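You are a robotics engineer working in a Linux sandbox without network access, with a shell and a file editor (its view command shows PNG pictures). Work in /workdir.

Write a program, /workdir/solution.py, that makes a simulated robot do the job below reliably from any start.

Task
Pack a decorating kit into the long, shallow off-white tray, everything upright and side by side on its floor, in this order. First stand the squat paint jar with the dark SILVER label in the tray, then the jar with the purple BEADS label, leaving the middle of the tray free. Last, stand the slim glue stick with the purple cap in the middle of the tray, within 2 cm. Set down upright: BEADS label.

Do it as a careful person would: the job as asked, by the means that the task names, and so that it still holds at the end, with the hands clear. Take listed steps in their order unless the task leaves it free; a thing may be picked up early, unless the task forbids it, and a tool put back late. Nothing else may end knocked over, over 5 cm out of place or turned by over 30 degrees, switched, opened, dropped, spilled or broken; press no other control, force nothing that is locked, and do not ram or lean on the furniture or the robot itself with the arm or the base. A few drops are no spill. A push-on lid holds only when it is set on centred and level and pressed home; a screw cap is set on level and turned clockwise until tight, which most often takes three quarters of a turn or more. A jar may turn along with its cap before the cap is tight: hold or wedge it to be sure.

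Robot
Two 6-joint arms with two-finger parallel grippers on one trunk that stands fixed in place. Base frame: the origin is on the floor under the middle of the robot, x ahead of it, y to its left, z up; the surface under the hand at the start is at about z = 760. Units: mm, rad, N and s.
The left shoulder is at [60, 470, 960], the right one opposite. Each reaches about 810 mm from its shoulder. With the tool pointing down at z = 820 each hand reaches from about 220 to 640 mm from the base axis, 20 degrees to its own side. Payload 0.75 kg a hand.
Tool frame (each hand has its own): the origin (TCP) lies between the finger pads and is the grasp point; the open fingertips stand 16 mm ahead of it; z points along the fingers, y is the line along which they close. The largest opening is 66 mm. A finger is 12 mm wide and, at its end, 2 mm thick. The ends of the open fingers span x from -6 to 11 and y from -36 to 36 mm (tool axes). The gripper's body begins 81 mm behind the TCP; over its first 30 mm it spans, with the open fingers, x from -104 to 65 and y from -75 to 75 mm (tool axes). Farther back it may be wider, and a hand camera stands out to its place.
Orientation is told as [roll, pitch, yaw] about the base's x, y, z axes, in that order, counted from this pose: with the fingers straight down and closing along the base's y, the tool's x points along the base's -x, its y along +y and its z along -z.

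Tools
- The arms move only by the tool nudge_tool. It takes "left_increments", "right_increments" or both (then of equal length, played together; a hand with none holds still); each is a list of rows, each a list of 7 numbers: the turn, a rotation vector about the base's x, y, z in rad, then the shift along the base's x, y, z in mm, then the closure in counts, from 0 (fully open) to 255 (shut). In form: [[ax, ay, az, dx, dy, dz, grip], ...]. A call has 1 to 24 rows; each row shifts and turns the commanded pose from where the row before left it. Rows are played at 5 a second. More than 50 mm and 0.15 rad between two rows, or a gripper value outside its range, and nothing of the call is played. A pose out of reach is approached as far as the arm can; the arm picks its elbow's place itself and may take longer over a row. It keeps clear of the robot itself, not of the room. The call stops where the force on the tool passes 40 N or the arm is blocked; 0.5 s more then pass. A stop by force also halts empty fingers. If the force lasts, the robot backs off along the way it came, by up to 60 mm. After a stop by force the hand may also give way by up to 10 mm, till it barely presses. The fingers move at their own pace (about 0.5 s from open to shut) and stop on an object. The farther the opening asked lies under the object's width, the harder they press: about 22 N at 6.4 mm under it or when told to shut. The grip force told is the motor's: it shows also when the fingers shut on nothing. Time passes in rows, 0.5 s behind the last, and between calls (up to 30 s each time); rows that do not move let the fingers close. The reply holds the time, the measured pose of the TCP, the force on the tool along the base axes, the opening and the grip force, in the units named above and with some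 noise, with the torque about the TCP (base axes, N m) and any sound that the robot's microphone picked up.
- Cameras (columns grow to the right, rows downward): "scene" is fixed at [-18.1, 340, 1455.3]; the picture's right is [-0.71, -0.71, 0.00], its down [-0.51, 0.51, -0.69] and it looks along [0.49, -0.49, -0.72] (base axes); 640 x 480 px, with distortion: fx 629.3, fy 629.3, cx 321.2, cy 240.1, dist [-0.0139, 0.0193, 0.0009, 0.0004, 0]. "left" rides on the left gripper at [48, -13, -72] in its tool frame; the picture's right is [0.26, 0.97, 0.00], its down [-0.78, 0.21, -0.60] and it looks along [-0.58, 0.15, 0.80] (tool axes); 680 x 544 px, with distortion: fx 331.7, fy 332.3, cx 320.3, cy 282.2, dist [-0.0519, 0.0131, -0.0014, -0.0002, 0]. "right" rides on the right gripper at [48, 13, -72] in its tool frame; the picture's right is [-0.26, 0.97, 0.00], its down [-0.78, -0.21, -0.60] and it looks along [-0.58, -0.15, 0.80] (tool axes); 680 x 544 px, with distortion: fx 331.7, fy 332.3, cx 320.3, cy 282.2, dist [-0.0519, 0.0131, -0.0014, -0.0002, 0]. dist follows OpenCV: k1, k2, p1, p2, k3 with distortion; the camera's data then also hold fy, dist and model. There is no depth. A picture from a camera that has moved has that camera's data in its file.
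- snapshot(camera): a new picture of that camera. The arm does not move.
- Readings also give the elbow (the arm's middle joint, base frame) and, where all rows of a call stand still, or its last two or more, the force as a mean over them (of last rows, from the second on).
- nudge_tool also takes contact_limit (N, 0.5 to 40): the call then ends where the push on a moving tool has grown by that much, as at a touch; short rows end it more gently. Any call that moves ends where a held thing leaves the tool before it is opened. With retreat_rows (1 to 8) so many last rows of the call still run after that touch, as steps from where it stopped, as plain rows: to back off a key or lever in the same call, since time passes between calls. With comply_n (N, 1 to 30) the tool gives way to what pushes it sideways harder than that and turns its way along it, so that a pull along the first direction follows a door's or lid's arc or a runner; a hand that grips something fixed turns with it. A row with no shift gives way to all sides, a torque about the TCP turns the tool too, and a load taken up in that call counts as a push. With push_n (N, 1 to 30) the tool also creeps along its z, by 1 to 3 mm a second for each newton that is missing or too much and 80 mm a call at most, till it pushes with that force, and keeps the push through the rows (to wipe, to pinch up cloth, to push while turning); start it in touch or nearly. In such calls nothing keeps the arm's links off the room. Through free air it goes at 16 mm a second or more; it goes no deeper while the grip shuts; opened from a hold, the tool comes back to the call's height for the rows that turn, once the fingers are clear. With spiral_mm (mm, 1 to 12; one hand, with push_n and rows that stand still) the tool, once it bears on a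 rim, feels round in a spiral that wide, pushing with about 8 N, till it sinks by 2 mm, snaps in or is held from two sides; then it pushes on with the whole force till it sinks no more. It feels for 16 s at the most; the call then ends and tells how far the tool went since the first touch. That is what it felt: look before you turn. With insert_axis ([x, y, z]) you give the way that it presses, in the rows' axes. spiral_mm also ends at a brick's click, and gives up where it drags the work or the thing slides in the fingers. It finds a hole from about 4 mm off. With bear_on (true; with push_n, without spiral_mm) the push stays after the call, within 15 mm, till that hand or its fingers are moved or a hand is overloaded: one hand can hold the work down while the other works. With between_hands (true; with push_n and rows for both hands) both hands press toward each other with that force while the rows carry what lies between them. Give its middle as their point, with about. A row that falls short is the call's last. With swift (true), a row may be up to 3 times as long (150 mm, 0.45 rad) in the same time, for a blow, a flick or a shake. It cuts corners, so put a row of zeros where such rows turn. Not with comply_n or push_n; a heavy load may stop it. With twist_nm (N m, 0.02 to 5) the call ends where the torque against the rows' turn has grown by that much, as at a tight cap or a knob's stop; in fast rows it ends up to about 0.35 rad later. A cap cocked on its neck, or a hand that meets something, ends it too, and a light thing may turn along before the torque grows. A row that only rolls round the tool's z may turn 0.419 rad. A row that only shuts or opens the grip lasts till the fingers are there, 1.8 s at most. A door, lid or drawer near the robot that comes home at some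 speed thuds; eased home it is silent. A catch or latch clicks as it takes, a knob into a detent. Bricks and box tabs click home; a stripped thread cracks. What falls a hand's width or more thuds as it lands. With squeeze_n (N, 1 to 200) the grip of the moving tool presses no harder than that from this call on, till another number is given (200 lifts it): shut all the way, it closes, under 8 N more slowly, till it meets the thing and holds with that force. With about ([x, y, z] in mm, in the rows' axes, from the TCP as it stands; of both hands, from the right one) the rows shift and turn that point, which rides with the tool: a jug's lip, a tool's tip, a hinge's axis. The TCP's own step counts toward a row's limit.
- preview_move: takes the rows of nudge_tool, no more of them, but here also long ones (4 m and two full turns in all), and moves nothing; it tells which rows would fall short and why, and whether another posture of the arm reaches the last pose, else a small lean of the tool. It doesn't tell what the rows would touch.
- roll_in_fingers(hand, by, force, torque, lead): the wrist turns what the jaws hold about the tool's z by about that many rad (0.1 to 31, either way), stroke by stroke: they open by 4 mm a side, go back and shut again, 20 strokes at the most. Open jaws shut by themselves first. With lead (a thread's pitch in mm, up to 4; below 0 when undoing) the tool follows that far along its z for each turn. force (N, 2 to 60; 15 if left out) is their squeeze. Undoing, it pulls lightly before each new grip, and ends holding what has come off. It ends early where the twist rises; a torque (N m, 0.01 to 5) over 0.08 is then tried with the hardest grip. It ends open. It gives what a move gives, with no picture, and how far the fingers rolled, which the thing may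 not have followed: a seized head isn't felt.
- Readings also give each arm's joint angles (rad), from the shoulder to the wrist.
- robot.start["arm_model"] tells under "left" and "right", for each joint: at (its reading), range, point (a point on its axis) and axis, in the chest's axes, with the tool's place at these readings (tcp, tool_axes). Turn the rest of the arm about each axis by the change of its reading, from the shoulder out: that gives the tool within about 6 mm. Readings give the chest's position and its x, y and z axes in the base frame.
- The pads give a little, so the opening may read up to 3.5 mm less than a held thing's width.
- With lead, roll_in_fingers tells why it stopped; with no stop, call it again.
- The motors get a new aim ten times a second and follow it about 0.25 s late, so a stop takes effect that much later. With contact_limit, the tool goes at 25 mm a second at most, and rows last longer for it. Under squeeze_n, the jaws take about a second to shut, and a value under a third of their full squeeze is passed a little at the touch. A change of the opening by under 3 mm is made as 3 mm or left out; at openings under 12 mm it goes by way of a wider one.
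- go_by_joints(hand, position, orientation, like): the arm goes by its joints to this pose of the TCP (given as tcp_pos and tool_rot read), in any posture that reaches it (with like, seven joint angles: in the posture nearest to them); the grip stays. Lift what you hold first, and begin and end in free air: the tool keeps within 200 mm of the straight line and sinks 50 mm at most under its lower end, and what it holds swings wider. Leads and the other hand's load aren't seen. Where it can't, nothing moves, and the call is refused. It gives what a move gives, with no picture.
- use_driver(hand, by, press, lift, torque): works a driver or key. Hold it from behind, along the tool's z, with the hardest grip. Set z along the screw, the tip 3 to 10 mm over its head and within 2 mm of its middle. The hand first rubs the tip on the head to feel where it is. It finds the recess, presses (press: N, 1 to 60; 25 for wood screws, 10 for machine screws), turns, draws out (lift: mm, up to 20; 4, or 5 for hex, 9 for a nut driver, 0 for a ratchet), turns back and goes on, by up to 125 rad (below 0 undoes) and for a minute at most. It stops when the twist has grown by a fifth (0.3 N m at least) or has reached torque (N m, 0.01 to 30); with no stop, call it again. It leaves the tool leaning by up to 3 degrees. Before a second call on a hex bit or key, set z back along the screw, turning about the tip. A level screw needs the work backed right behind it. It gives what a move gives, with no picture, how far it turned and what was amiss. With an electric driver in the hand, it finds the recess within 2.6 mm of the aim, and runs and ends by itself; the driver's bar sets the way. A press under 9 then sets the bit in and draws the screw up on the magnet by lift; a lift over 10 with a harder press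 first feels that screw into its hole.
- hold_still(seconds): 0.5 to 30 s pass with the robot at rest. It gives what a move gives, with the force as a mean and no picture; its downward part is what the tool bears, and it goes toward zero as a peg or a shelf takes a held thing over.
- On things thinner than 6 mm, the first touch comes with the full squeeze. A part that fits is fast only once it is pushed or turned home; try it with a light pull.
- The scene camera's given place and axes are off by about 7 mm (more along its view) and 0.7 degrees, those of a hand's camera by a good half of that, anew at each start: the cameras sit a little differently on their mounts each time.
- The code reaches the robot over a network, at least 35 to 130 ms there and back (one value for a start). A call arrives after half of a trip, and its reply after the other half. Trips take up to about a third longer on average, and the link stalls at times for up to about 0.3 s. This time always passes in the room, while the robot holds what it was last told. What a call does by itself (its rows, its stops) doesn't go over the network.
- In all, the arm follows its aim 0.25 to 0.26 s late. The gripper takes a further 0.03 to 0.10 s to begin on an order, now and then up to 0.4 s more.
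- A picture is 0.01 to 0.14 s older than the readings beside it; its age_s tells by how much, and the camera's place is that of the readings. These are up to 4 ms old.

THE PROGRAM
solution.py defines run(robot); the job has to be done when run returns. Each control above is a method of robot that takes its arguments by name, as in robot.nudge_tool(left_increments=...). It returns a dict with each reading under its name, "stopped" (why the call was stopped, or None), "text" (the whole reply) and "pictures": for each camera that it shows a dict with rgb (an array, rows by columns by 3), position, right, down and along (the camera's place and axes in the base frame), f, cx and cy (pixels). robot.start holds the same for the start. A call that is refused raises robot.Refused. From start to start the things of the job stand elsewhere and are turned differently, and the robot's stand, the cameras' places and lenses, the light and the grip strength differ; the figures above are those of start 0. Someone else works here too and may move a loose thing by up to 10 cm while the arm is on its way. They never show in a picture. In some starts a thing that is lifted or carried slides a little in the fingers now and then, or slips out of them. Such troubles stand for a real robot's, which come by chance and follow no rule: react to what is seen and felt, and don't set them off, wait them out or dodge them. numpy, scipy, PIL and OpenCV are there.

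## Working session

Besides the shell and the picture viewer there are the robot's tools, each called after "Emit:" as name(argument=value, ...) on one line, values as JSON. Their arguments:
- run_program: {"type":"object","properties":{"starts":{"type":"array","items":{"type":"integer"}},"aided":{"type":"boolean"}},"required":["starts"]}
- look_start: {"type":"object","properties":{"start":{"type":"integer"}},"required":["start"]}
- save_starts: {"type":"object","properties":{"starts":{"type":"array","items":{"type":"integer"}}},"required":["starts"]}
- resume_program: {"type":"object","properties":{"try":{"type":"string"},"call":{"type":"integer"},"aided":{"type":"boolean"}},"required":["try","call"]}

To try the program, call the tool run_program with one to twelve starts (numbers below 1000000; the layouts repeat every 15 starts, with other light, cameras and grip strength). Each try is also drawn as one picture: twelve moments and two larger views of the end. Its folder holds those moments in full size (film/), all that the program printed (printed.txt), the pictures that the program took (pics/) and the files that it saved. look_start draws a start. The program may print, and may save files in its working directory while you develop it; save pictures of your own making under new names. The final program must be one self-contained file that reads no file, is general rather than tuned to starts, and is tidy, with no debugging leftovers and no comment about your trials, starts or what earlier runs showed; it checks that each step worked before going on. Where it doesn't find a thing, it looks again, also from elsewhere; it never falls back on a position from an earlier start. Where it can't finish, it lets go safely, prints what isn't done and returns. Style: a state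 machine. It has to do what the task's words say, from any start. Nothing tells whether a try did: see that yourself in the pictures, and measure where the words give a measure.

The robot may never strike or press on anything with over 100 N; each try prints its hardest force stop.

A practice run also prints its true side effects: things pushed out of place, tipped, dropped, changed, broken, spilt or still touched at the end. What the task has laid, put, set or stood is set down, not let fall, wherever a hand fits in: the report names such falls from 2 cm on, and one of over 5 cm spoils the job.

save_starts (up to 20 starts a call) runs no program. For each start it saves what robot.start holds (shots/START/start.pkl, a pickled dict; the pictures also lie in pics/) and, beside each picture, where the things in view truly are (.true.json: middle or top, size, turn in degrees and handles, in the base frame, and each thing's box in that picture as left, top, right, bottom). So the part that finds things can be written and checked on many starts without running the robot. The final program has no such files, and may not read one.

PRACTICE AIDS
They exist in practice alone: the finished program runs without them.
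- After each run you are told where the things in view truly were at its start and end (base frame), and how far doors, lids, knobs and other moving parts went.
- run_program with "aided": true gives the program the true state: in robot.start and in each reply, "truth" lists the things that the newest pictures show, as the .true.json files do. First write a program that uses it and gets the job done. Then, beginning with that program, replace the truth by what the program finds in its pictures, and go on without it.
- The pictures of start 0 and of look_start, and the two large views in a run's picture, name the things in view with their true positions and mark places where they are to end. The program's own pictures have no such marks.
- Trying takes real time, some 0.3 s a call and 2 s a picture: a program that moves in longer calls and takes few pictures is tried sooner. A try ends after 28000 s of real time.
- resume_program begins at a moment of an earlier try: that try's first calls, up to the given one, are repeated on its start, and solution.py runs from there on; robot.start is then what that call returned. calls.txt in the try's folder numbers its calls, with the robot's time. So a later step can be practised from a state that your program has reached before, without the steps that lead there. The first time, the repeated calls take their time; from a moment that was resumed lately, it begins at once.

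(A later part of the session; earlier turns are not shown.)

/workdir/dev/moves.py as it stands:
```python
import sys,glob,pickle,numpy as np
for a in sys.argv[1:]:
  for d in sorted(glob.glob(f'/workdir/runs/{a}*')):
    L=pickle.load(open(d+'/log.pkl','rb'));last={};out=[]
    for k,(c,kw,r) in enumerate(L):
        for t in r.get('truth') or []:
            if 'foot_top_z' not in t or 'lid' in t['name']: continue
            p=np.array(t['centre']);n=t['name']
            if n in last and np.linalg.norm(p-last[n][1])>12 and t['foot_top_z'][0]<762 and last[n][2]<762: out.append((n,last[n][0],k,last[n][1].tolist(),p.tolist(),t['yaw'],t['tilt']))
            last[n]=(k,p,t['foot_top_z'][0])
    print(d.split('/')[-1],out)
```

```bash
    B=eyes.belief;im=cv2.imdecode(_G['log'][-1][2]['pictures'][view.camera]['rgb'],1)[:,:,::-1].copy()
    cam=B.camera(view.camera).inverse()
    for n in SHAPES:
        if B.knows(n):
            m=eyes.mask(view,n);o=view.outline(SHAPES[n].feature,cam@B.pose(n))
            for u,k in zip(o.pixels[::2],view.sample(m,o.pixels[::2]) if len(o) else []):
                if np.abs(u).max()<3000: cv2.circle(im,tuple(np.round(u).astype(int)),1,{SEEN:(0,255,0),MOVED:(0,255,255),HIDDEN:(255,255,0),MISSING:(0,0,255)}[res[n]] if k>.5 else (255,120,0),-1)
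            if n!='tray':
                u=view.project((cam@B.pose(n)).p)
                if np.abs(u).max()<3000: cv2.drawMarker(im,tuple(np.round(u).astype(int)),(255,0,255),0,8)
    cv2.imwrite('o_%03d.jpg'%_G['n'],im,[1,88])
def _prelook(s,camera,doubtful,skip):
    B=s.belief;_G['t0']=_tm.process_time()
    _G['looks'].append(dict(n=_G['n']+1,camera=camera,doubtful=set(doubtful),skip=set(skip),x=B.x.copy(),P=B.P.copy(),base={k:(v.R,v.p) for k,v in B.base.items()},holder=dict(B.holder),
      last_q=dict(B.last_q),q={h:a.q for h,a in s.arms.items()},gap={h:a.gap for h,a in s.arms.items()},lost=dict(s.lost_at),unc=set(s.uncalibrated)))
def _look(s,r,camera,*a,**k):
    t=_tm.process_time()-_G['t0'];_overlay(_G['view'],s,r);_G['looks'][-1]['res']=dict(r)
    _p('   #%d look'%_G['n'],camera[0] if camera!='scene' else 'S',' '.join(f"{n[0]}:{v[:4]}{_G['fits'].get(n,('',''))[1]}" for n,v in r.items() if v!=HIDDEN or n in _G['fits']),_rel(),_tru(),'%.0fs'%t if t>2 else '')
def _snap(s,r,*a): _G['view']=r;_G['fits']={}
def _fit(s,r,view,name,*a,**k):
    if name not in _G['fits'] or r.merit()>_G['fits'][name][0]: _G['fits'][name]=(r.merit(),'(%.2f/%d/%.0f)'%(r.support,r.inliers,r.surprise))
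def _move(s,r,hand,poses,*a,**k):
    T=s.belief.pose(hand);R=turn(-bearing(T.p-s.arms[hand].shoulder)*UP)
    _p('   #%d move'%_G['n'],hand[0],poses[-1].p,'err(r,t,z)',R@(T.p-poses[-1].p),'lead',np.round(1000*s.arms[hand].lead()).astype(int))
def _trim(s,r,ch): _p('   #%d trim'%_G['n'],{k:round(1000*float(v),1) for k,v in ch.items()},'got',np.round(1000*(s.q-_G['q0'])).astype(int))
def _q0(s,*a): _G['q0']=s.q.copy()
_wrap(Eyes,'look',_look,_prelook);_wrap(Eyes,'snap',_snap);_wrap(Belief,'fit',_fit);_wrap(Job,'move',_move);_wrap(Arm,'trim',_trim,_q0)
_wrap(Arm,'dip',lambda s,r,a:_p('   #%d dip'%_G['n'],round(1000*a),'got',np.round(1000*(s.q-_G['q0'])).astype(int),_rel()),_q0)
for _s in 'survey search plan approach grasp withdraw lift carry hover lower release set_aside put_down recover inspect finish'.split():
    _wrap(Job,_s,before=lambda s,_s=_s:_p(_s.upper(),s.name,(f'{s.leg.hand} c{s.leg.cost:.1f} lean{np.degrees(s.leg.lean):.0f} yaw{np.degrees(s.leg.pick_yaw):.0f}/{np.degrees(s.leg.place_yaw):.0f} spot{s.leg.spot}' if _s=='approach' else sorted(s.doubtful) if _s=='search' else '')))
def run(robot):
    try:
        _G['job']=Job(_Rb(robot));_G['job'].run()
    except BaseException:
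        _p(_tb.format_exc());print(_tb.format_exc()[-400:])
    open('dbg.txt','w').write('\n'.join(_G['out'])+'\n');_pk.dump(_G['log'],open('log.pkl','wb'));_pk.dump(_G['looks'],open('looks.pkl','wb'))
E
cat > dev/s.py <<'E'
# short digest of runs: python3 dev/s.py 009 010 ...
import sys,glob,re
AB=dict(SURVEY='',SEARCH='',PLAN='',APPROACH='A',GRASP='g',WITHDRAW='w',LIFT='l',CARRY='c',HOVER='h',LOWER='d',RELEASE='R',SET_ASIDE='[ASIDE]',PUT_DOWN='[PUTDOWN]',RECOVER='[RECOVER]',INSPECT=' I',FINISH='F')
for a in sys.argv[1:]:
  for d in sorted(glob.glob(f'/workdir/runs/{a}*')):
    L=open(d+'/dbg.txt').read().split('\n');seq='';notes=[]
    for k,l in enumerate(L):
        w=l.split(' ')
        if w[0] in AB:
            seq+=(' '+w[1][0].upper()+w[2][0]+w[4][4:]+('*' if 'None' not in l else '')+':' if w[0]=='APPROACH' else '?'+''.join(x[0] for x in eval(l[l.index('['):])) if w[0]=='SEARCH' and '[]' not in l else AB[w[0]])
            if w[0]=='RELEASE':
                m=re.search(r'intray\[(.*?)\]',L[k-1])
                if m: seq+='(%s)'%','.join('%.0f'%float(x) for x in m.group(1).split())
        elif 'STOPPED' in l or 'TEXT' in l or 'Error' in l: notes.append(l.strip()[:110])
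        elif ' look ' in l and (':move' in l or ':miss' in l): seq+='{%s%s %s}'%(w[3][1:],w[5] if w[5]=='S' else '',' '.join(x[0]+x[2:4] for x in re.findall(r'\w:(?:move|miss)',l)))
    print(d.split('/')[-1][4:],seq)
    for n in notes: print('     ',n)
E
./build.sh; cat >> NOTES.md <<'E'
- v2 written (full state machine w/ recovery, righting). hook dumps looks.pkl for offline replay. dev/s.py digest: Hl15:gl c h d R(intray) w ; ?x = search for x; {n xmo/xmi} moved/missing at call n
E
```

```text
(no output)
```

Emit:
run_program(starts=[1,4,22], aided=true)

```text
start 1: the program ran to its end; ended at 350 s after 299 calls; force stops 0; side effects: none; picture: runs/011_start1/film.png
truly, at the start (base frame, mm): silver paint jar middle [430.0, 190.0, 790.0], turned -90.0 degrees; emblem tray top [549.0, 83.0, 763.0], turned 69.0 degrees; bead jar middle [430.0, -110.0, 799.0], turned -90.0 degrees; glue stick middle [366.0, 11.0, 808.0], turned -1.0 degrees; bead jar lid middle [430.0, -110.0, 835.0], turned -90.0 degrees; silver paint jar lid middle [430.0, 190.0, 817.0], turned -90.0 degrees; press screw middle [600.0, -325.0, 1000.0], turned to 0.0 degrees (shut 0.0, open 1800.0); press yoke middle [615.0, -325.0, 870.0], slid to 0.0 (shut 0.0, open 60.0); emblem tray middle [549.0, 83.0, 766.0], turned 69.0 degrees; press platen middle [615.0, -325.0, 844.0], slid to -0.0 (shut 0.0, open 14.0)
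truly, at the end (base frame, mm): silver paint jar middle [566.0, 129.0, 796.0], turned -87.0 degrees; emblem tray top [549.0, 83.0, 763.0], turned 69.0 degrees; bead jar middle [433.0, 108.0, 799.0], turned 81.0 degrees; glue stick middle [366.0, 11.0, 808.0], turned -1.0 degrees; press screw middle [600.0, -325.0, 1000.0], turned to 0.0 degrees (shut 0.0, open 1800.0); press yoke middle [615.0, -325.0, 870.0], slid to 0.0 (shut 0.0, open 60.0); press platen middle [615.0, -325.0, 844.0], slid to -0.0 (shut 0.0, open 14.0); bead jar lid middle [433.0, 108.0, 835.0], turned 81.0 degrees; press-out ring middle [350.0, 750.0, 775.0], turned -90.0 degrees; board clip middle [615.0, 564.0, 776.0], turned to -0.0 degrees (shut 0.0, open 28.0); silver paint jar lid middle [564.0, 130.0, 823.0], turned -87.0 degrees
truly, parts that move: press screw turns from 0 (shut) to 1800 (open) degrees: 0 at the start, 0 to 0 on the way, 0 at the end; press yoke slides from 0 (shut) to 60 (open) mm: 0 at the start, 0 to 0 on the way, 0 at the end; press platen slides from 0 (shut) to 14 (open) mm: -0 at the start, -0 to -0 on the way, -0 at the end; board clip turns from 0 (shut) to 28 (open) degrees: -0 at the start, -0 to -0 on the way, -0 at the end; glue gun switch slides from 0 (shut) to 7 (open) mm: 0 at the start, 0 to 0 on the way, 0 at the end; glue gun trigger turns from 0 (shut) to 16 (open) degrees: -0 at the start, -0 to -0 on the way, -0 at the end
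Not done: the BEADS jar, the glue stick not standing in place in the tray.

start 4: the program ran to its end; ended at 494 s after 404 calls; force stops 0; side effects: none; picture: runs/011_start4/film.png
truly, at the start (base frame, mm): silver paint jar middle [430.0, 240.0, 790.0], turned -90.0 degrees; emblem tray top [568.0, 122.0, 763.0], turned -147.0 degrees; bead jar middle [430.0, -60.0, 799.0], turned -90.0 degrees; glue stick middle [433.0, 32.0, 808.0], turned -92.0 degrees; bead jar lid middle [430.0, -60.0, 835.0], turned -90.0 degrees; silver paint jar lid middle [430.0, 240.0, 817.0], turned -90.0 degrees; press screw middle [600.0, -275.0, 1000.0], turned to 0.0 degrees (shut 0.0, open 1800.0); press yoke middle [615.0, -275.0, 870.0], slid to 0.0 (shut 0.0, open 60.0); emblem tray middle [568.0, 122.0, 766.0], turned -147.0 degrees; press platen middle [615.0, -275.0, 844.0], slid to -0.0 (shut 0.0, open 14.0); glue brush middle [751.0, -35.0, 848.0], turned 60.0 degrees; glue jar lid middle [725.0, 65.0, 817.0], turned -80.0 degrees
truly, at the end (base frame, mm): silver paint jar middle [566.0, 61.0, 796.0], turned -90.0 degrees; bead jar middle [627.0, 139.0, 803.0], turned -135.0 degrees; glue stick middle [529.0, 168.0, 808.0], turned 103.0 degrees; press screw middle [600.0, -275.0, 1000.0], turned to 0.0 degrees (shut 0.0, open 1800.0); press yoke middle [615.0, -275.0, 870.0], slid to 0.0 (shut 0.0, open 60.0); press platen middle [615.0, -275.0, 844.0], slid to -0.0 (shut 0.0, open 14.0)
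truly, parts that move: press screw turns from 0 (shut) to 1800 (open) degrees: 0 at the start, 0 to 0 on the way, 0 at the end; press yoke slides from 0 (shut) to 60 (open) mm: 0 at the start, 0 to 0 on the way, 0 at the end; press platen slides from 0 (shut) to 14 (open) mm: -0 at the start, -0 to -0 on the way, -0 at the end; glue gun switch slides from 0 (shut) to 7 (open) mm: 0 at the start, 0 to 0 on the way, 0 at the end; glue gun trigger turns from 0 (shut) to 16 (open) degrees: -0 at the start, -0 to -0 on the way, -0 at the end; hot-melt stick slides from 0 (shut) to 64 (open) mm: 0 at the start, 0 to 0 on the way, 0 at the end
A move ended early: stopped in row 10 (left hand): the held thing left the tool; the commanded pose is now the measured one
Lost hold of the SILVER jar; looking for it.
Not done: the glue stick not standing in place in the tray.

start 22: the program ran to its end; ended at 105 s after 84 calls; force stops 0; side effects: none; picture: runs/011_start22/film.png
truly, at the start (base frame, mm): silver paint jar middle [430.0, 290.0, 790.0], turned -90.0 degrees; emblem tray top [576.0, 141.0, 763.0], turned 64.0 degrees; bead jar middle [430.0, -10.0, 799.0], turned -90.0 degrees; glue stick middle [303.0, 14.0, 808.0], turned 12.0 degrees; bead jar lid middle [430.0, -10.0, 835.0], turned -90.0 degrees; silver paint jar lid middle [430.0, 290.0, 817.0], turned -90.0 degrees; press screw middle [600.0, -225.0, 1000.0], turned to 0.0 degrees (shut 0.0, open 1800.0); press yoke middle [615.0, -225.0, 870.0], slid to 0.0 (shut 0.0, open 60.0); emblem tray middle [576.0, 141.0, 766.0], turned 64.0 degrees; press platen middle [615.0, -225.0, 844.0], slid to -0.0 (shut 0.0, open 14.0); glue brush middle [751.0, 15.0, 848.0], turned 60.0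 degrees; glue brush pot middle [735.0, 25.0, 802.0], turned -90.0 degrees; glue jar lid middle [725.0, 115.0, 817.0], turned -80.0 degrees; iron weight middle [745.0, -75.0, 796.0], turned -90.0 degrees; glue jar middle [725.0, 115.0, 790.0], turned -80.0 degrees
truly, at the end (base frame, mm): silver paint jar middle [599.0, 184.0, 797.0], turned -91.0 degrees; emblem tray top [578.0, 141.0, 763.0], turned 63.0 degrees; bead jar middle [558.0, 94.0, 803.0], turned -74.0 degrees; glue stick middle [576.0, 141.0, 812.0], turned -4.0 degrees; press screw middle [600.0, -225.0, 1000.0], turned to 0.0 degrees (shut 0.0, open 1800.0); press yoke middle [615.0, -225.0, 870.0], slid to 0.0 (shut 0.0, open 60.0); press platen middle [615.0, -225.0, 844.0], slid to -0.0 (shut 0.0, open 14.0); silver paint jar lid middle [598.0, 184.0, 824.0], turned -91.0 degrees
truly, parts that move: press screw turns from 0 (shut) to 1800 (open) degrees: 0 at the start, 0 to 0 on the way, 0 at the end; press yoke slides from 0 (shut) to 60 (open) mm: 0 at the start, 0 to 0 on the way, 0 at the end; press platen slides from 0 (shut) to 14 (open) mm: -0 at the start, -0 to -0 on the way, -0 at the end; board clip turns from 0 (shut) to 28 (open) degrees: -0 at the start, -0 to -0 on the way, -0 at the end; glue gun switch slides from 0 (shut) to 7 (open) mm: 0 at the start, 0 to 0 on the way, 0 at the end; glue gun trigger turns from 0 (shut) to 16 (open) degrees: -0 at the start, -0 to -0 on the way, -0 at the end
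The kit is packed.
```

```bash
cd /workdir && python3 dev/s.py 011 | cut -c1-1500; python3 dev/moves.py 011
```

```text
start1  Sl15:{3 tmo} Sl20:{7 tmi}{9 tmo} Sl15:{11 tmi}glchdR(49,-1,8)w Bl35:glc{50S tmi}[ASIDE]chdR(-158,62,-0)w?t Bl25:gl{74S tmi}c{78S tmi}[ASIDE]chdR(-16,119,1)w Bl25:gl{101S tmi}c{105S tmi}[ASIDE]chdR(-19,120,1)w Bl25:gl{127S tmi}c{131S tmi}[ASIDE]chdR(-20,120,0)w Bl25:gl{153S tmi}c{157S tmi}[ASIDE]chdR(-16,117,0)w Bl25:glc{183S tmi}[ASIDE]chdR(-17,118,1)w Bl25:glc{209S tmi}[ASIDE]chdR(-15,119,0)w Bl25:glc{236S tmi}[ASIDE]chdR(-20,120,0)w Bl25:glc{262S tmi}[ASIDE]chdR(-17,114,1)w Bl25:glc{288S tmi}[ASIDE]chdR(-19,118,0)wF
start22 ?s{3S smo} Sl15:{5 tmi}glchdR(48,-2,7)w Bl20:glchdR(-51,-1,4)w Gl25:glchdR(-2,0,5)w IF
start4  Sl15:{3 tmi}glc[RECOVER]w{20 smo tmo} Sl25:glchdR(-46,-3,7)w Bl30:{50 smi}glc{63 bmo}c{67S tmi}[ASIDE]c{69 bmi}hdR(15,140,-0)w Bl30:glchdR(52,-0,3)w Gl35:gl{120S bmo}{121 smi}c{123 gmo}c{130S tmi}[ASIDE]chdR(10,104,1)w Gl35:gl{153 gmo}c{158 gmo}{159S tmi}[ASIDE]c{161 gmo}chdR(12,91,0)w Gl35:glc{189 gmo}{190S tmi}[ASIDE]chdR(15,93,0)w Gl35:glc{215 gmi}[ASIDE]chdR(16,88,2)w Gl35:gl{239 gmo}c{244 gmo}c{248S tmi}[ASIDE]chdR(15,99,1)w Gl35:glc{273 gmo}{274S tmi}[ASIDE]chdR(17,90,0)w Gl35:gl{297 gmo}c{299 gmo}c{302 gmi}[ASIDE]chdR(17,92,1)w Gl35:gl{326 gmo}c{328 gmi}{329S tmi}[ASIDE]c{331 gmo}c{333 gmo}c[ASIDE][PUTDOWN]w{338 gmo} Gl35:gl{354 gmo}c{358S tmi}[ASIDE]chdR(12,91,1)w Gl35:gl{380S tmi}{381 gmo}c{383 gmo}c{386 gmo}c{389 gmo}c{393S tmi}[ASIDE]chdR(18,93,1)wF
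      #16 STOPPED stopped in row 10 (left hand): the held thing left the tool; the commanded pose is now the measure
011_start1 []
011_start22 []
011_start4 [('emblem tray', 15, 16, [568.0, 122.0, 766.0], [593.0, 99.0, 766.0], -128.0, 0)]
```

```bash
cd /workdir && wc -l src/*.py dev/*.py && cat build.sh && cat src/1_geometry.py src/2_vision.py
```

```text
   197 src/1_geometry.py
   168 src/2_vision.py
   140 src/3_arm.py
   153 src/4_belief.py
   200 src/5_eyes.py
   199 src/6_plan.py
   384 src/7_job.py
    43 dev/ba.py
    23 dev/ba2.py
    34 dev/base.py
    13 dev/crops.py
    26 dev/exp2.py
    18 dev/exp3.py
     7 dev/exp_seat.py
    53 dev/fing.py
    58 dev/fit0.py
    17 dev/fr.py
    18 dev/fr2.py
    84 dev/hook.py
    18 dev/kin0.py
     6 dev/m.py
     9 dev/mont.py
    11 dev/moves.py
    17 dev/s.py
    19 dev/t_cand.py
    19 dev/t_find.py
    18 dev/t_scan.py
    17 dev/t_survey.py
    63 dev/vis0.py
  2032 total
#!/bin/bash
cd /workdir; cat src/*.py > solution.py; [ "$1" = final ] || cat dev/hook.py >> solution.py
python3 -m py_compile solution.py
"""Pack the SILVER jar, the BEADS jar and the glue stick into the tray.

The outlines of the things and of the fingers are fitted in the pictures. A Kalman filter keeps
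where the things are and how far the arms and cameras lie from their readings. A state machine
picks up and sets down one thing after the other, and looks again before and after each step.
Units are mm and rad.
"""
import copy
from collections import Counter
from contextlib import suppress
from dataclasses import dataclass, replace
from functools import lru_cache, partial
from itertools import combinations, islice, product

import cv2
import numpy as np
from scipy.spatial.transform import Rotation

HANDS = ("left", "right")
ORDER = ("silver", "beads", "glue")
TITLES = {"silver": "the SILVER jar", "beads": "the BEADS jar", "glue": "the glue stick", "tray": "the tray"}

TABLE_Z = 760.0
FLOOR_Z = TABLE_Z + 4.0
TRAY_HALF = np.array([85.0, 35.0])
UP = np.array([0.0, 0.0, 1.0])
TOOL_DOWN = np.diag([-1.0, 1.0, -1.0])
LYING = np.array([[0.0, 0.0, 1.0], [0.0, 1.0, 0.0], [-1.0, 0.0, 0.0]])  # a thing on its side, its top toward +x
PINCH = np.array([2.0, 0.0, 7.0])  # where the fingers hold a thing, in the tool frame
FULL_GAP = 66.0


# ---------------------------------------------------------------- geometry

def skew(v):
    return np.array([[0.0, -v[2], v[1]], [v[2], 0.0, -v[0]], [-v[1], v[0], 0.0]])


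def turn(vector):
    """The rotation matrix of a rotation vector."""
    return cv2.Rodrigues(np.asarray(vector, float))[0]


def turn_vector(matrix):
    return Rotation.from_matrix(matrix).as_rotvec()


def heading(yaw):
    return np.array([np.cos(yaw), np.sin(yaw), 0.0])


def bearing(vector):
    return np.arctan2(vector[1], vector[0])


def flat_length(vector):
    return np.hypot(vector[..., 0], vector[..., 1])


def tool_axes(yaw, lean):
    """Fingers that close level and lean from straight down toward the heading yaw."""
    return turn(yaw * UP) @ turn([0.0, -lean, 0.0]) @ TOOL_DOWN


@dataclass
class Pose:
    R: np.ndarray
    p: np.ndarray

    def __matmul__(self, other):
        return Pose(self.R @ other.R, self.R @ other.p + self.p)

    def inverse(self):
        return Pose(self.R.T, -self.R.T @ self.p)

    def apply(self, points):
        return points @ self.R.T + self.p

    def shifted(self, shift):
        return Pose(self.R, self.p + shift)

    def tilt(self):
        return np.arccos(np.clip(self.R[2, 2], -1.0, 1.0))

    def toward(self, other, share):
        return Pose(turn(share * turn_vector(other.R @ self.R.T)) @ self.R, self.p + share * (other.p - self.p))

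    def steps_to(self, other, shift, angle):
        """Poses on the straight way to another, no farther apart than shift and angle."""
        count = max(np.linalg.norm(other.p - self.p) / shift, np.linalg.norm(turn_vector(other.R @ self.R.T)) / angle)
        count = max(1, int(np.ceil(count)))
        return [self.toward(other, (k + 1) / count) for k in range(count)]


def upright(foot):
    return Pose(np.eye(3), np.array(foot, float))


def is_lying(pose):
    return pose.tilt() > 0.8


def ring(radius, z, count=72):
    angles = np.arange(count) * 2 * np.pi / count
    return np.column_stack([radius * np.cos(angles), radius * np.sin(angles), np.full(count, z)])


def rounded_rectangle(half_length, half_width, radius, z):
    points = []
    for quarter, (sx, sy) in enumerate([(1, 1), (-1, 1), (-1, -1), (1, -1)]):
        for angle in np.linspace(0, np.pi / 2, 7) + quarter * np.pi / 2:
            points.append([sx * (half_length - radius) + radius * np.cos(angle),
                           sy * (half_width - radius) + radius * np.sin(angle), z])
    return np.array(points)


def box(xs, ys, zs):
    return np.array(list(product(xs, ys, zs)), float)


# ---------------------------------------------------------------- shapes

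@dataclass
class Feature:
    """A convex part whose outline shows in one colour channel; edges among its blind points do not."""
    channel: str
    points: np.ndarray
    blind: np.ndarray


@dataclass
class Shape:
    """A thing, with its origin in the middle of its foot."""
    feature: Feature
    body: np.ndarray
    radius: float
    height: float
    label_top: float = 0.0
    grip_z: float = 0.0
    grip_width: float = 0.0
    seat: float = 0.0  # how far from the middle of the tray it is to stand
    seat_z: float = FLOOR_Z  # the height of its foot there


def cap_feature(channel, radius, low, high, chamfer, low_edge_shows):
    points = np.vstack([ring(radius, low), ring(radius, high - chamfer), ring(radius - chamfer, high)])
    return Feature(channel, points, (points[:, 2] == low) & (not low_edge_shows))


def jar_shape(radius, lid_radius, height, seat, seat_z):
    lid = cap_feature("dark", lid_radius, height - 13.0, height, 0.8, False)
    body = np.vstack([ring(radius - 3, 0.0, 24), ring(radius, 4.0, 24), ring(radius, height - 22, 24),
                      ring(lid_radius, height, 24)])
    return Shape(lid, body, radius, height, height - 22.0, height - 6.5, 2 * lid_radius, seat, seat_z)


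def stick_shape():
    cap = cap_feature("purple", 12.1, 59.3, 96.6, 2.0, True)
    return Shape(cap, np.vstack([ring(12.4, 0.0, 16), ring(12.4, 96.6, 16)]), 12.4, 96.6, 55.0, 85.0, 24.2)


def tray_shape():
    points = np.vstack([rounded_rectangle(85.3, 35.4, 9.2, 10.8), rounded_rectangle(80.5, 31.1, 7.2, 1.9)])
    return Shape(Feature("warm", points, np.zeros(len(points), bool)), points, 92.0, 12.0)


# The SILVER jar is as wide as the tray, so its foot comes to rest where the floor curves up into the walls.
SHAPES = {"silver": jar_shape(32.0, 29.7, 63.2, 48.0, FLOOR_Z + 3.0), "beads": jar_shape(28.0, 25.8, 81.0, 50.5, FLOOR_Z),
          "glue": stick_shape(), "tray": tray_shape()}

FINGER_END = np.vstack([box([-1.36, 8.59], [0.08, 1.89], [16.0]), box([-14.85, 14.0], [3.75], [-22.0]),
                        box([-13.0, 16.24], [18.23], [-22.0])])
FINGER_ROOT = np.vstack([FINGER_END[4:], box([-28.0, 22.0], [2.0, 45.0], [-52.0])])
GRIPPER_BODY = box([-104.0, 65.0], [-75.0, 75.0], [-81.0, -111.0])


def on_finger(points, side, gap):
    """Points given from a finger's inner face, in the tool frame."""
    return (points + [0.0, gap / 2, 0.0]) * [1.0, side, 1.0]


def finger_feature(side, gap):
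    return Feature("dark", on_finger(FINGER_END, side, gap), FINGER_END[:, 2] < 0)


@lru_cache
def hand_skin(gap):
    """Points all over the fingers, the hand's camera and the front of the gripper, in the tool frame."""
    finger = np.vstack([np.linspace(FINGER_END[:4], FINGER_END[[4, 5, 6, 7]], 6).reshape(-1, 3),
                        box(np.linspace(-20, 20, 4), [4.0, 18.0, 32.0], [-36.0]),
                        box(np.linspace(-25, 22, 4), [4.0, 18.0, 32.0, 45.0], [-52.0, -66.0])])
    camera = box([34.0, 50.0, 66.0], np.linspace(-30, 30, 5), [-64.0])
    gripper = box(np.linspace(-104, 65, 12), np.linspace(-75, 75, 11), [-81.0])
    flanks = box([-104.0, 65.0], np.linspace(-75, 75, 11), [-96.0, -111.0])
    return np.vstack([on_finger(finger, -1, gap), on_finger(finger, 1, gap), camera, gripper, flanks])


# ---------------------------------------------------------------- pictures

@dataclass
class Outline:
    """Samples of a feature's outline: points on the feature, their pixels and outward normals."""
    points: np.ndarray
    pixels: np.ndarray
    normals: np.ndarray

    def __getitem__(self, keep):
        return Outline(self.points[keep], self.pixels[keep], self.normals[keep])

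    def __len__(self):
        return len(self.points)


class View:
    """A picture with its lens, and channels in which a clear outline is a step of about 1."""

    def __init__(self, camera, picture):
        self.camera = camera
        axes = np.column_stack([picture["right"], picture["down"], picture["along"]])
        self.given = Pose(Rotation.from_matrix(axes).as_matrix(), np.array(picture["position"], float))
        self.focal = np.array([picture["f"], picture.get("fy", picture["f"])])
        self.centre = np.array([picture["cx"], picture["cy"]])
        self.distortion = np.array(picture.get("dist", np.zeros(5)), float)
        rgb = np.asarray(picture["rgb"], np.float32)
        sharp = cv2.GaussianBlur(rgb, (0, 0), 0.7)
        logs = np.log(cv2.GaussianBlur(rgb, (0, 0), 1.0) + 8.0)
        white = np.percentile(sharp.mean(axis=2), 75)
        self.light = (sharp.mean(axis=2) / white).astype(np.float32)
        purple = np.minimum((sharp[..., 0] + sharp[..., 2]) / 2, sharp[..., 2]) - sharp[..., 1]
        self.channels = {"dark": -2.0 * self.light,
                         "warm": 13.0 * (logs[..., 0] - logs[..., 2]),
                         "purple": (8.0 * purple / white).astype(np.float32)}

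    def project(self, points):
        """Pixels of points in the camera's frame."""
        depth = np.maximum(points[..., 2], 1.0)
        x, y = points[..., 0] / depth, points[..., 1] / depth
        r2 = np.minimum(x * x + y * y, 4.0)
        k1, k2, p1, p2, k3 = self.distortion
        radial = 1 + r2 * (k1 + r2 * (k2 + r2 * k3))
        bent = [x * radial + 2 * p1 * x * y + p2 * (r2 + 2 * x * x), y * radial + p1 * (r2 + 2 * y * y) + 2 * p2 * x * y]
        return np.stack(bent, axis=-1) * self.focal + self.centre

    def contains(self, pixels, margin=0.0):
        height, width = self.light.shape
        return np.all((pixels >= margin) & (pixels <= [width - 1 - margin, height - 1 - margin]), axis=-1)

    @staticmethod
    def sample(image, pixels):
        """The image's values at the pixels, NaN outside it."""
        flat = pixels.reshape(-1, 2).astype(np.float32)
        grid = np.vstack([flat, np.zeros((1024 - len(flat) % 1024, 2), np.float32)]).reshape(-1, 1024, 2)
        values = cv2.remap(image, grid, None, cv2.INTER_LINEAR, borderMode=cv2.BORDER_CONSTANT, borderValue=np.nan)
        return values.ravel()[:len(flat)].reshape(pixels.shape[:-1])

    def outline(self, feature, pose, most=200):
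        """The outline of a feature whose pose in the camera's frame is given."""
        seen = pose.apply(feature.points)
        if seen[:, 2].min() < 10.0:
            return Outline(np.zeros((0, 3)), np.zeros((0, 2)), np.zeros((0, 2)))
        plane = seen[:, :2] / seen[:, 2:]
        first = cv2.convexHull(plane.astype(np.float32), returnPoints=False).ravel()
        second = np.roll(first, -1)
        shows = ~(feature.blind[first] & feature.blind[second])
        first, second = first[shows], second[shows]
        lengths = np.linalg.norm(plane[second] - plane[first], axis=1) * self.focal[0]
        marks = np.concatenate([[0.0], np.cumsum(lengths)])
        count = int(np.clip(marks[-1] / 4, 24, most)) if len(first) else 0
        along = (np.arange(count) + 0.5) * marks[-1] / max(count, 1)
        edge = np.searchsorted(marks, along) - 1
        a, b, share = first[edge], second[edge], (along - marks[edge]) / lengths[edge]
        share = share * seen[a, 2] / (share * seen[a, 2] + (1 - share) * seen[b, 2])
        span = feature.points[b] - feature.points[a]
        points = feature.points[a] + share[:, None] * span
        pixels = self.project(pose.apply(points))
        tangents = self.project(pose.apply(points + 1e-3 * span)) - pixels
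        normals = tangents[:, ::-1] * [1.0, -1.0] / np.linalg.norm(tangents, axis=1)[:, None]
        return Outline(points, pixels, normals)

    def open_mask(self, solids):
        """1 where none of the convex solids (points in the camera's frame) covers the picture."""
        mask = np.ones(self.light.shape, np.float32)
        for points in solids:
            points = points[points[:, 2] > 8.0]
            if len(points) > 2:
                plane = (points[:, :2] / points[:, 2:]).astype(np.float32)
                hull = points[cv2.convexHull(plane, returnPoints=False).ravel()]
                rim = np.linspace(hull, np.roll(hull, -1, axis=0), 8, endpoint=False, axis=1).reshape(-1, 3)
                cv2.fillPoly(mask, [np.clip(self.project(rim), -5000, 5000).round().astype(np.int32)], 0.0)
        return cv2.erode(mask, np.ones((7, 7), np.uint8))

    def contrast(self, channel, inner, outer):
        """The step of a channel between pixels inside and outside an outline; 0 where it is of the wrong kind."""
        image = self.channels[channel]
        step = self.sample(image, inner) - self.sample(image, outer)
        inside, outside = self.sample(self.light, inner), self.sample(self.light, outer)
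        if channel == "dark":
            step = step / np.clip(outside, 0.6, 1.0)
            fits = (inside < 0.72 * outside) & (inside < 0.72)
        elif channel == "warm":
            fits = (inside > 0.4) & (outside > 0.35) & (step < 2.6)
        else:
            fits = inside > 0.12
        return np.nan_to_num(step) * fits

    def edges(self, channel, outline, reach):
        """How far along its normal each sample has its edge, and whether that edge is clear."""
        offsets = np.arange(-reach - 3.0, reach + 3.01, 0.5)
        normals = outline.normals
        rays = outline.pixels[:, None] + offsets[None, :, None] * normals[:, None]
        sideways = (normals[:, ::-1] * [1.0, -1.0])[:, None]
        profile = np.mean([self.sample(self.channels[channel], rays + s * sideways) for s in (-1.5, 0.0, 1.5)], axis=0)
        fall, offsets = np.nan_to_num(profile[:, :-4] - profile[:, 4:]), offsets[2:-2]
        best = np.argmax(fall * np.exp(-0.5 * (offsets / (reach + 1.0)) ** 2), axis=1)
        peak = np.clip(best, 2, len(offsets) - 3)
        before, at, after = (fall[np.arange(len(peak)), peak + k] for k in (-2, 0, 2))
        found = offsets[peak] + np.clip(0.5 * (before - after) / np.minimum(before - 2 * at + after, -1e-6), -1, 1)
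        pixels = outline.pixels + found[:, None] * normals
        return found, (best == peak) & (self.contrast(channel, pixels - 3 * normals, pixels + 3 * normals) > 0.4)

    def uncovered(self, outline, mask):
        return outline[self.contains(outline.pixels, 5.0) & (self.sample(mask, outline.pixels) > 0.5)]

    def measure(self, features, pose, mask, reach):
        """The uncovered samples of the outlines of features of one channel, with their edges."""
        parts = [self.uncovered(self.outline(feature, pose), mask) for feature in features]
        outline = Outline(*(np.vstack([getattr(part, field) for part in parts]) for field in ("points", "pixels", "normals")))
        return outline, *self.edges(features[0].channel, outline, reach)

    def scan(self, feature, camera, pose, reach, yaws, mask):
        """Slide and turn a feature over the table; yields distinct (score, pose) pairs, the best first."""
        centre = feature.points.mean(axis=0)
        tile = min(0.25 * np.linalg.norm(pose.apply(centre) - camera.p), 2 * reach)
        side = np.arange(-np.ceil(reach / tile - 0.5), np.ceil(reach / tile - 0.5) + 1) * tile
        to_camera, hits = camera.inverse(), []
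        for dx, dy in product(side, side):
            middle = pose.apply(centre) + [dx, dy, 0.0]
            seen = to_camera.apply(middle)
            if seen[2] < 20.0 or not self.contains(self.project(seen), -0.3 * self.focal[0]):
                continue
            pixel = np.linalg.norm(seen) / self.focal[0]
            step = max(2.0 * pixel, 0.024 * np.ptp(feature.points, axis=0).max(), tile / 40)
            grid = np.arange(-tile / 2, tile / 2, step) + step / 2
            shifts = box(grid, grid, [0.0])
            for yaw in yaws:
                axes = turn(yaw * UP) @ pose.R
                turned = Pose(axes, middle - axes @ centre)
                outline = self.outline(feature, to_camera @ turned, 40)
                if not len(outline):
                    continue
                pixels = self.project(to_camera.apply(turned.apply(outline.points))[None] + (shifts @ camera.R)[:, None])
                across = max(2.5, step / pixel) * outline.normals
                usable = self.sample(mask, pixels) > 0.5
                steps = np.clip(self.contrast(feature.channel, pixels - across, pixels + across), -0.5, 1.0)
                scores = (steps * usable).sum(axis=1) / (0.75 * usable.sum(axis=1) + 0.25 * len(outline))
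                for _ in range(3):
                    k = np.argmax(scores)
                    hits.append((scores[k], turned.shifted(shifts[k])))
                    scores[flat_length(shifts - shifts[k]) < 20.0] = -1.0
        given = []
        for score, hit in sorted(hits, key=lambda pair: -pair[0]):
            if score > 0.25 and all(flat_length(hit.apply(centre) - other.apply(centre)) > 20.0
                                    or hit.R[:, 2] @ other.R[:, 2] < 0 for other in given):
                given.append(hit)
                yield score, hit
```

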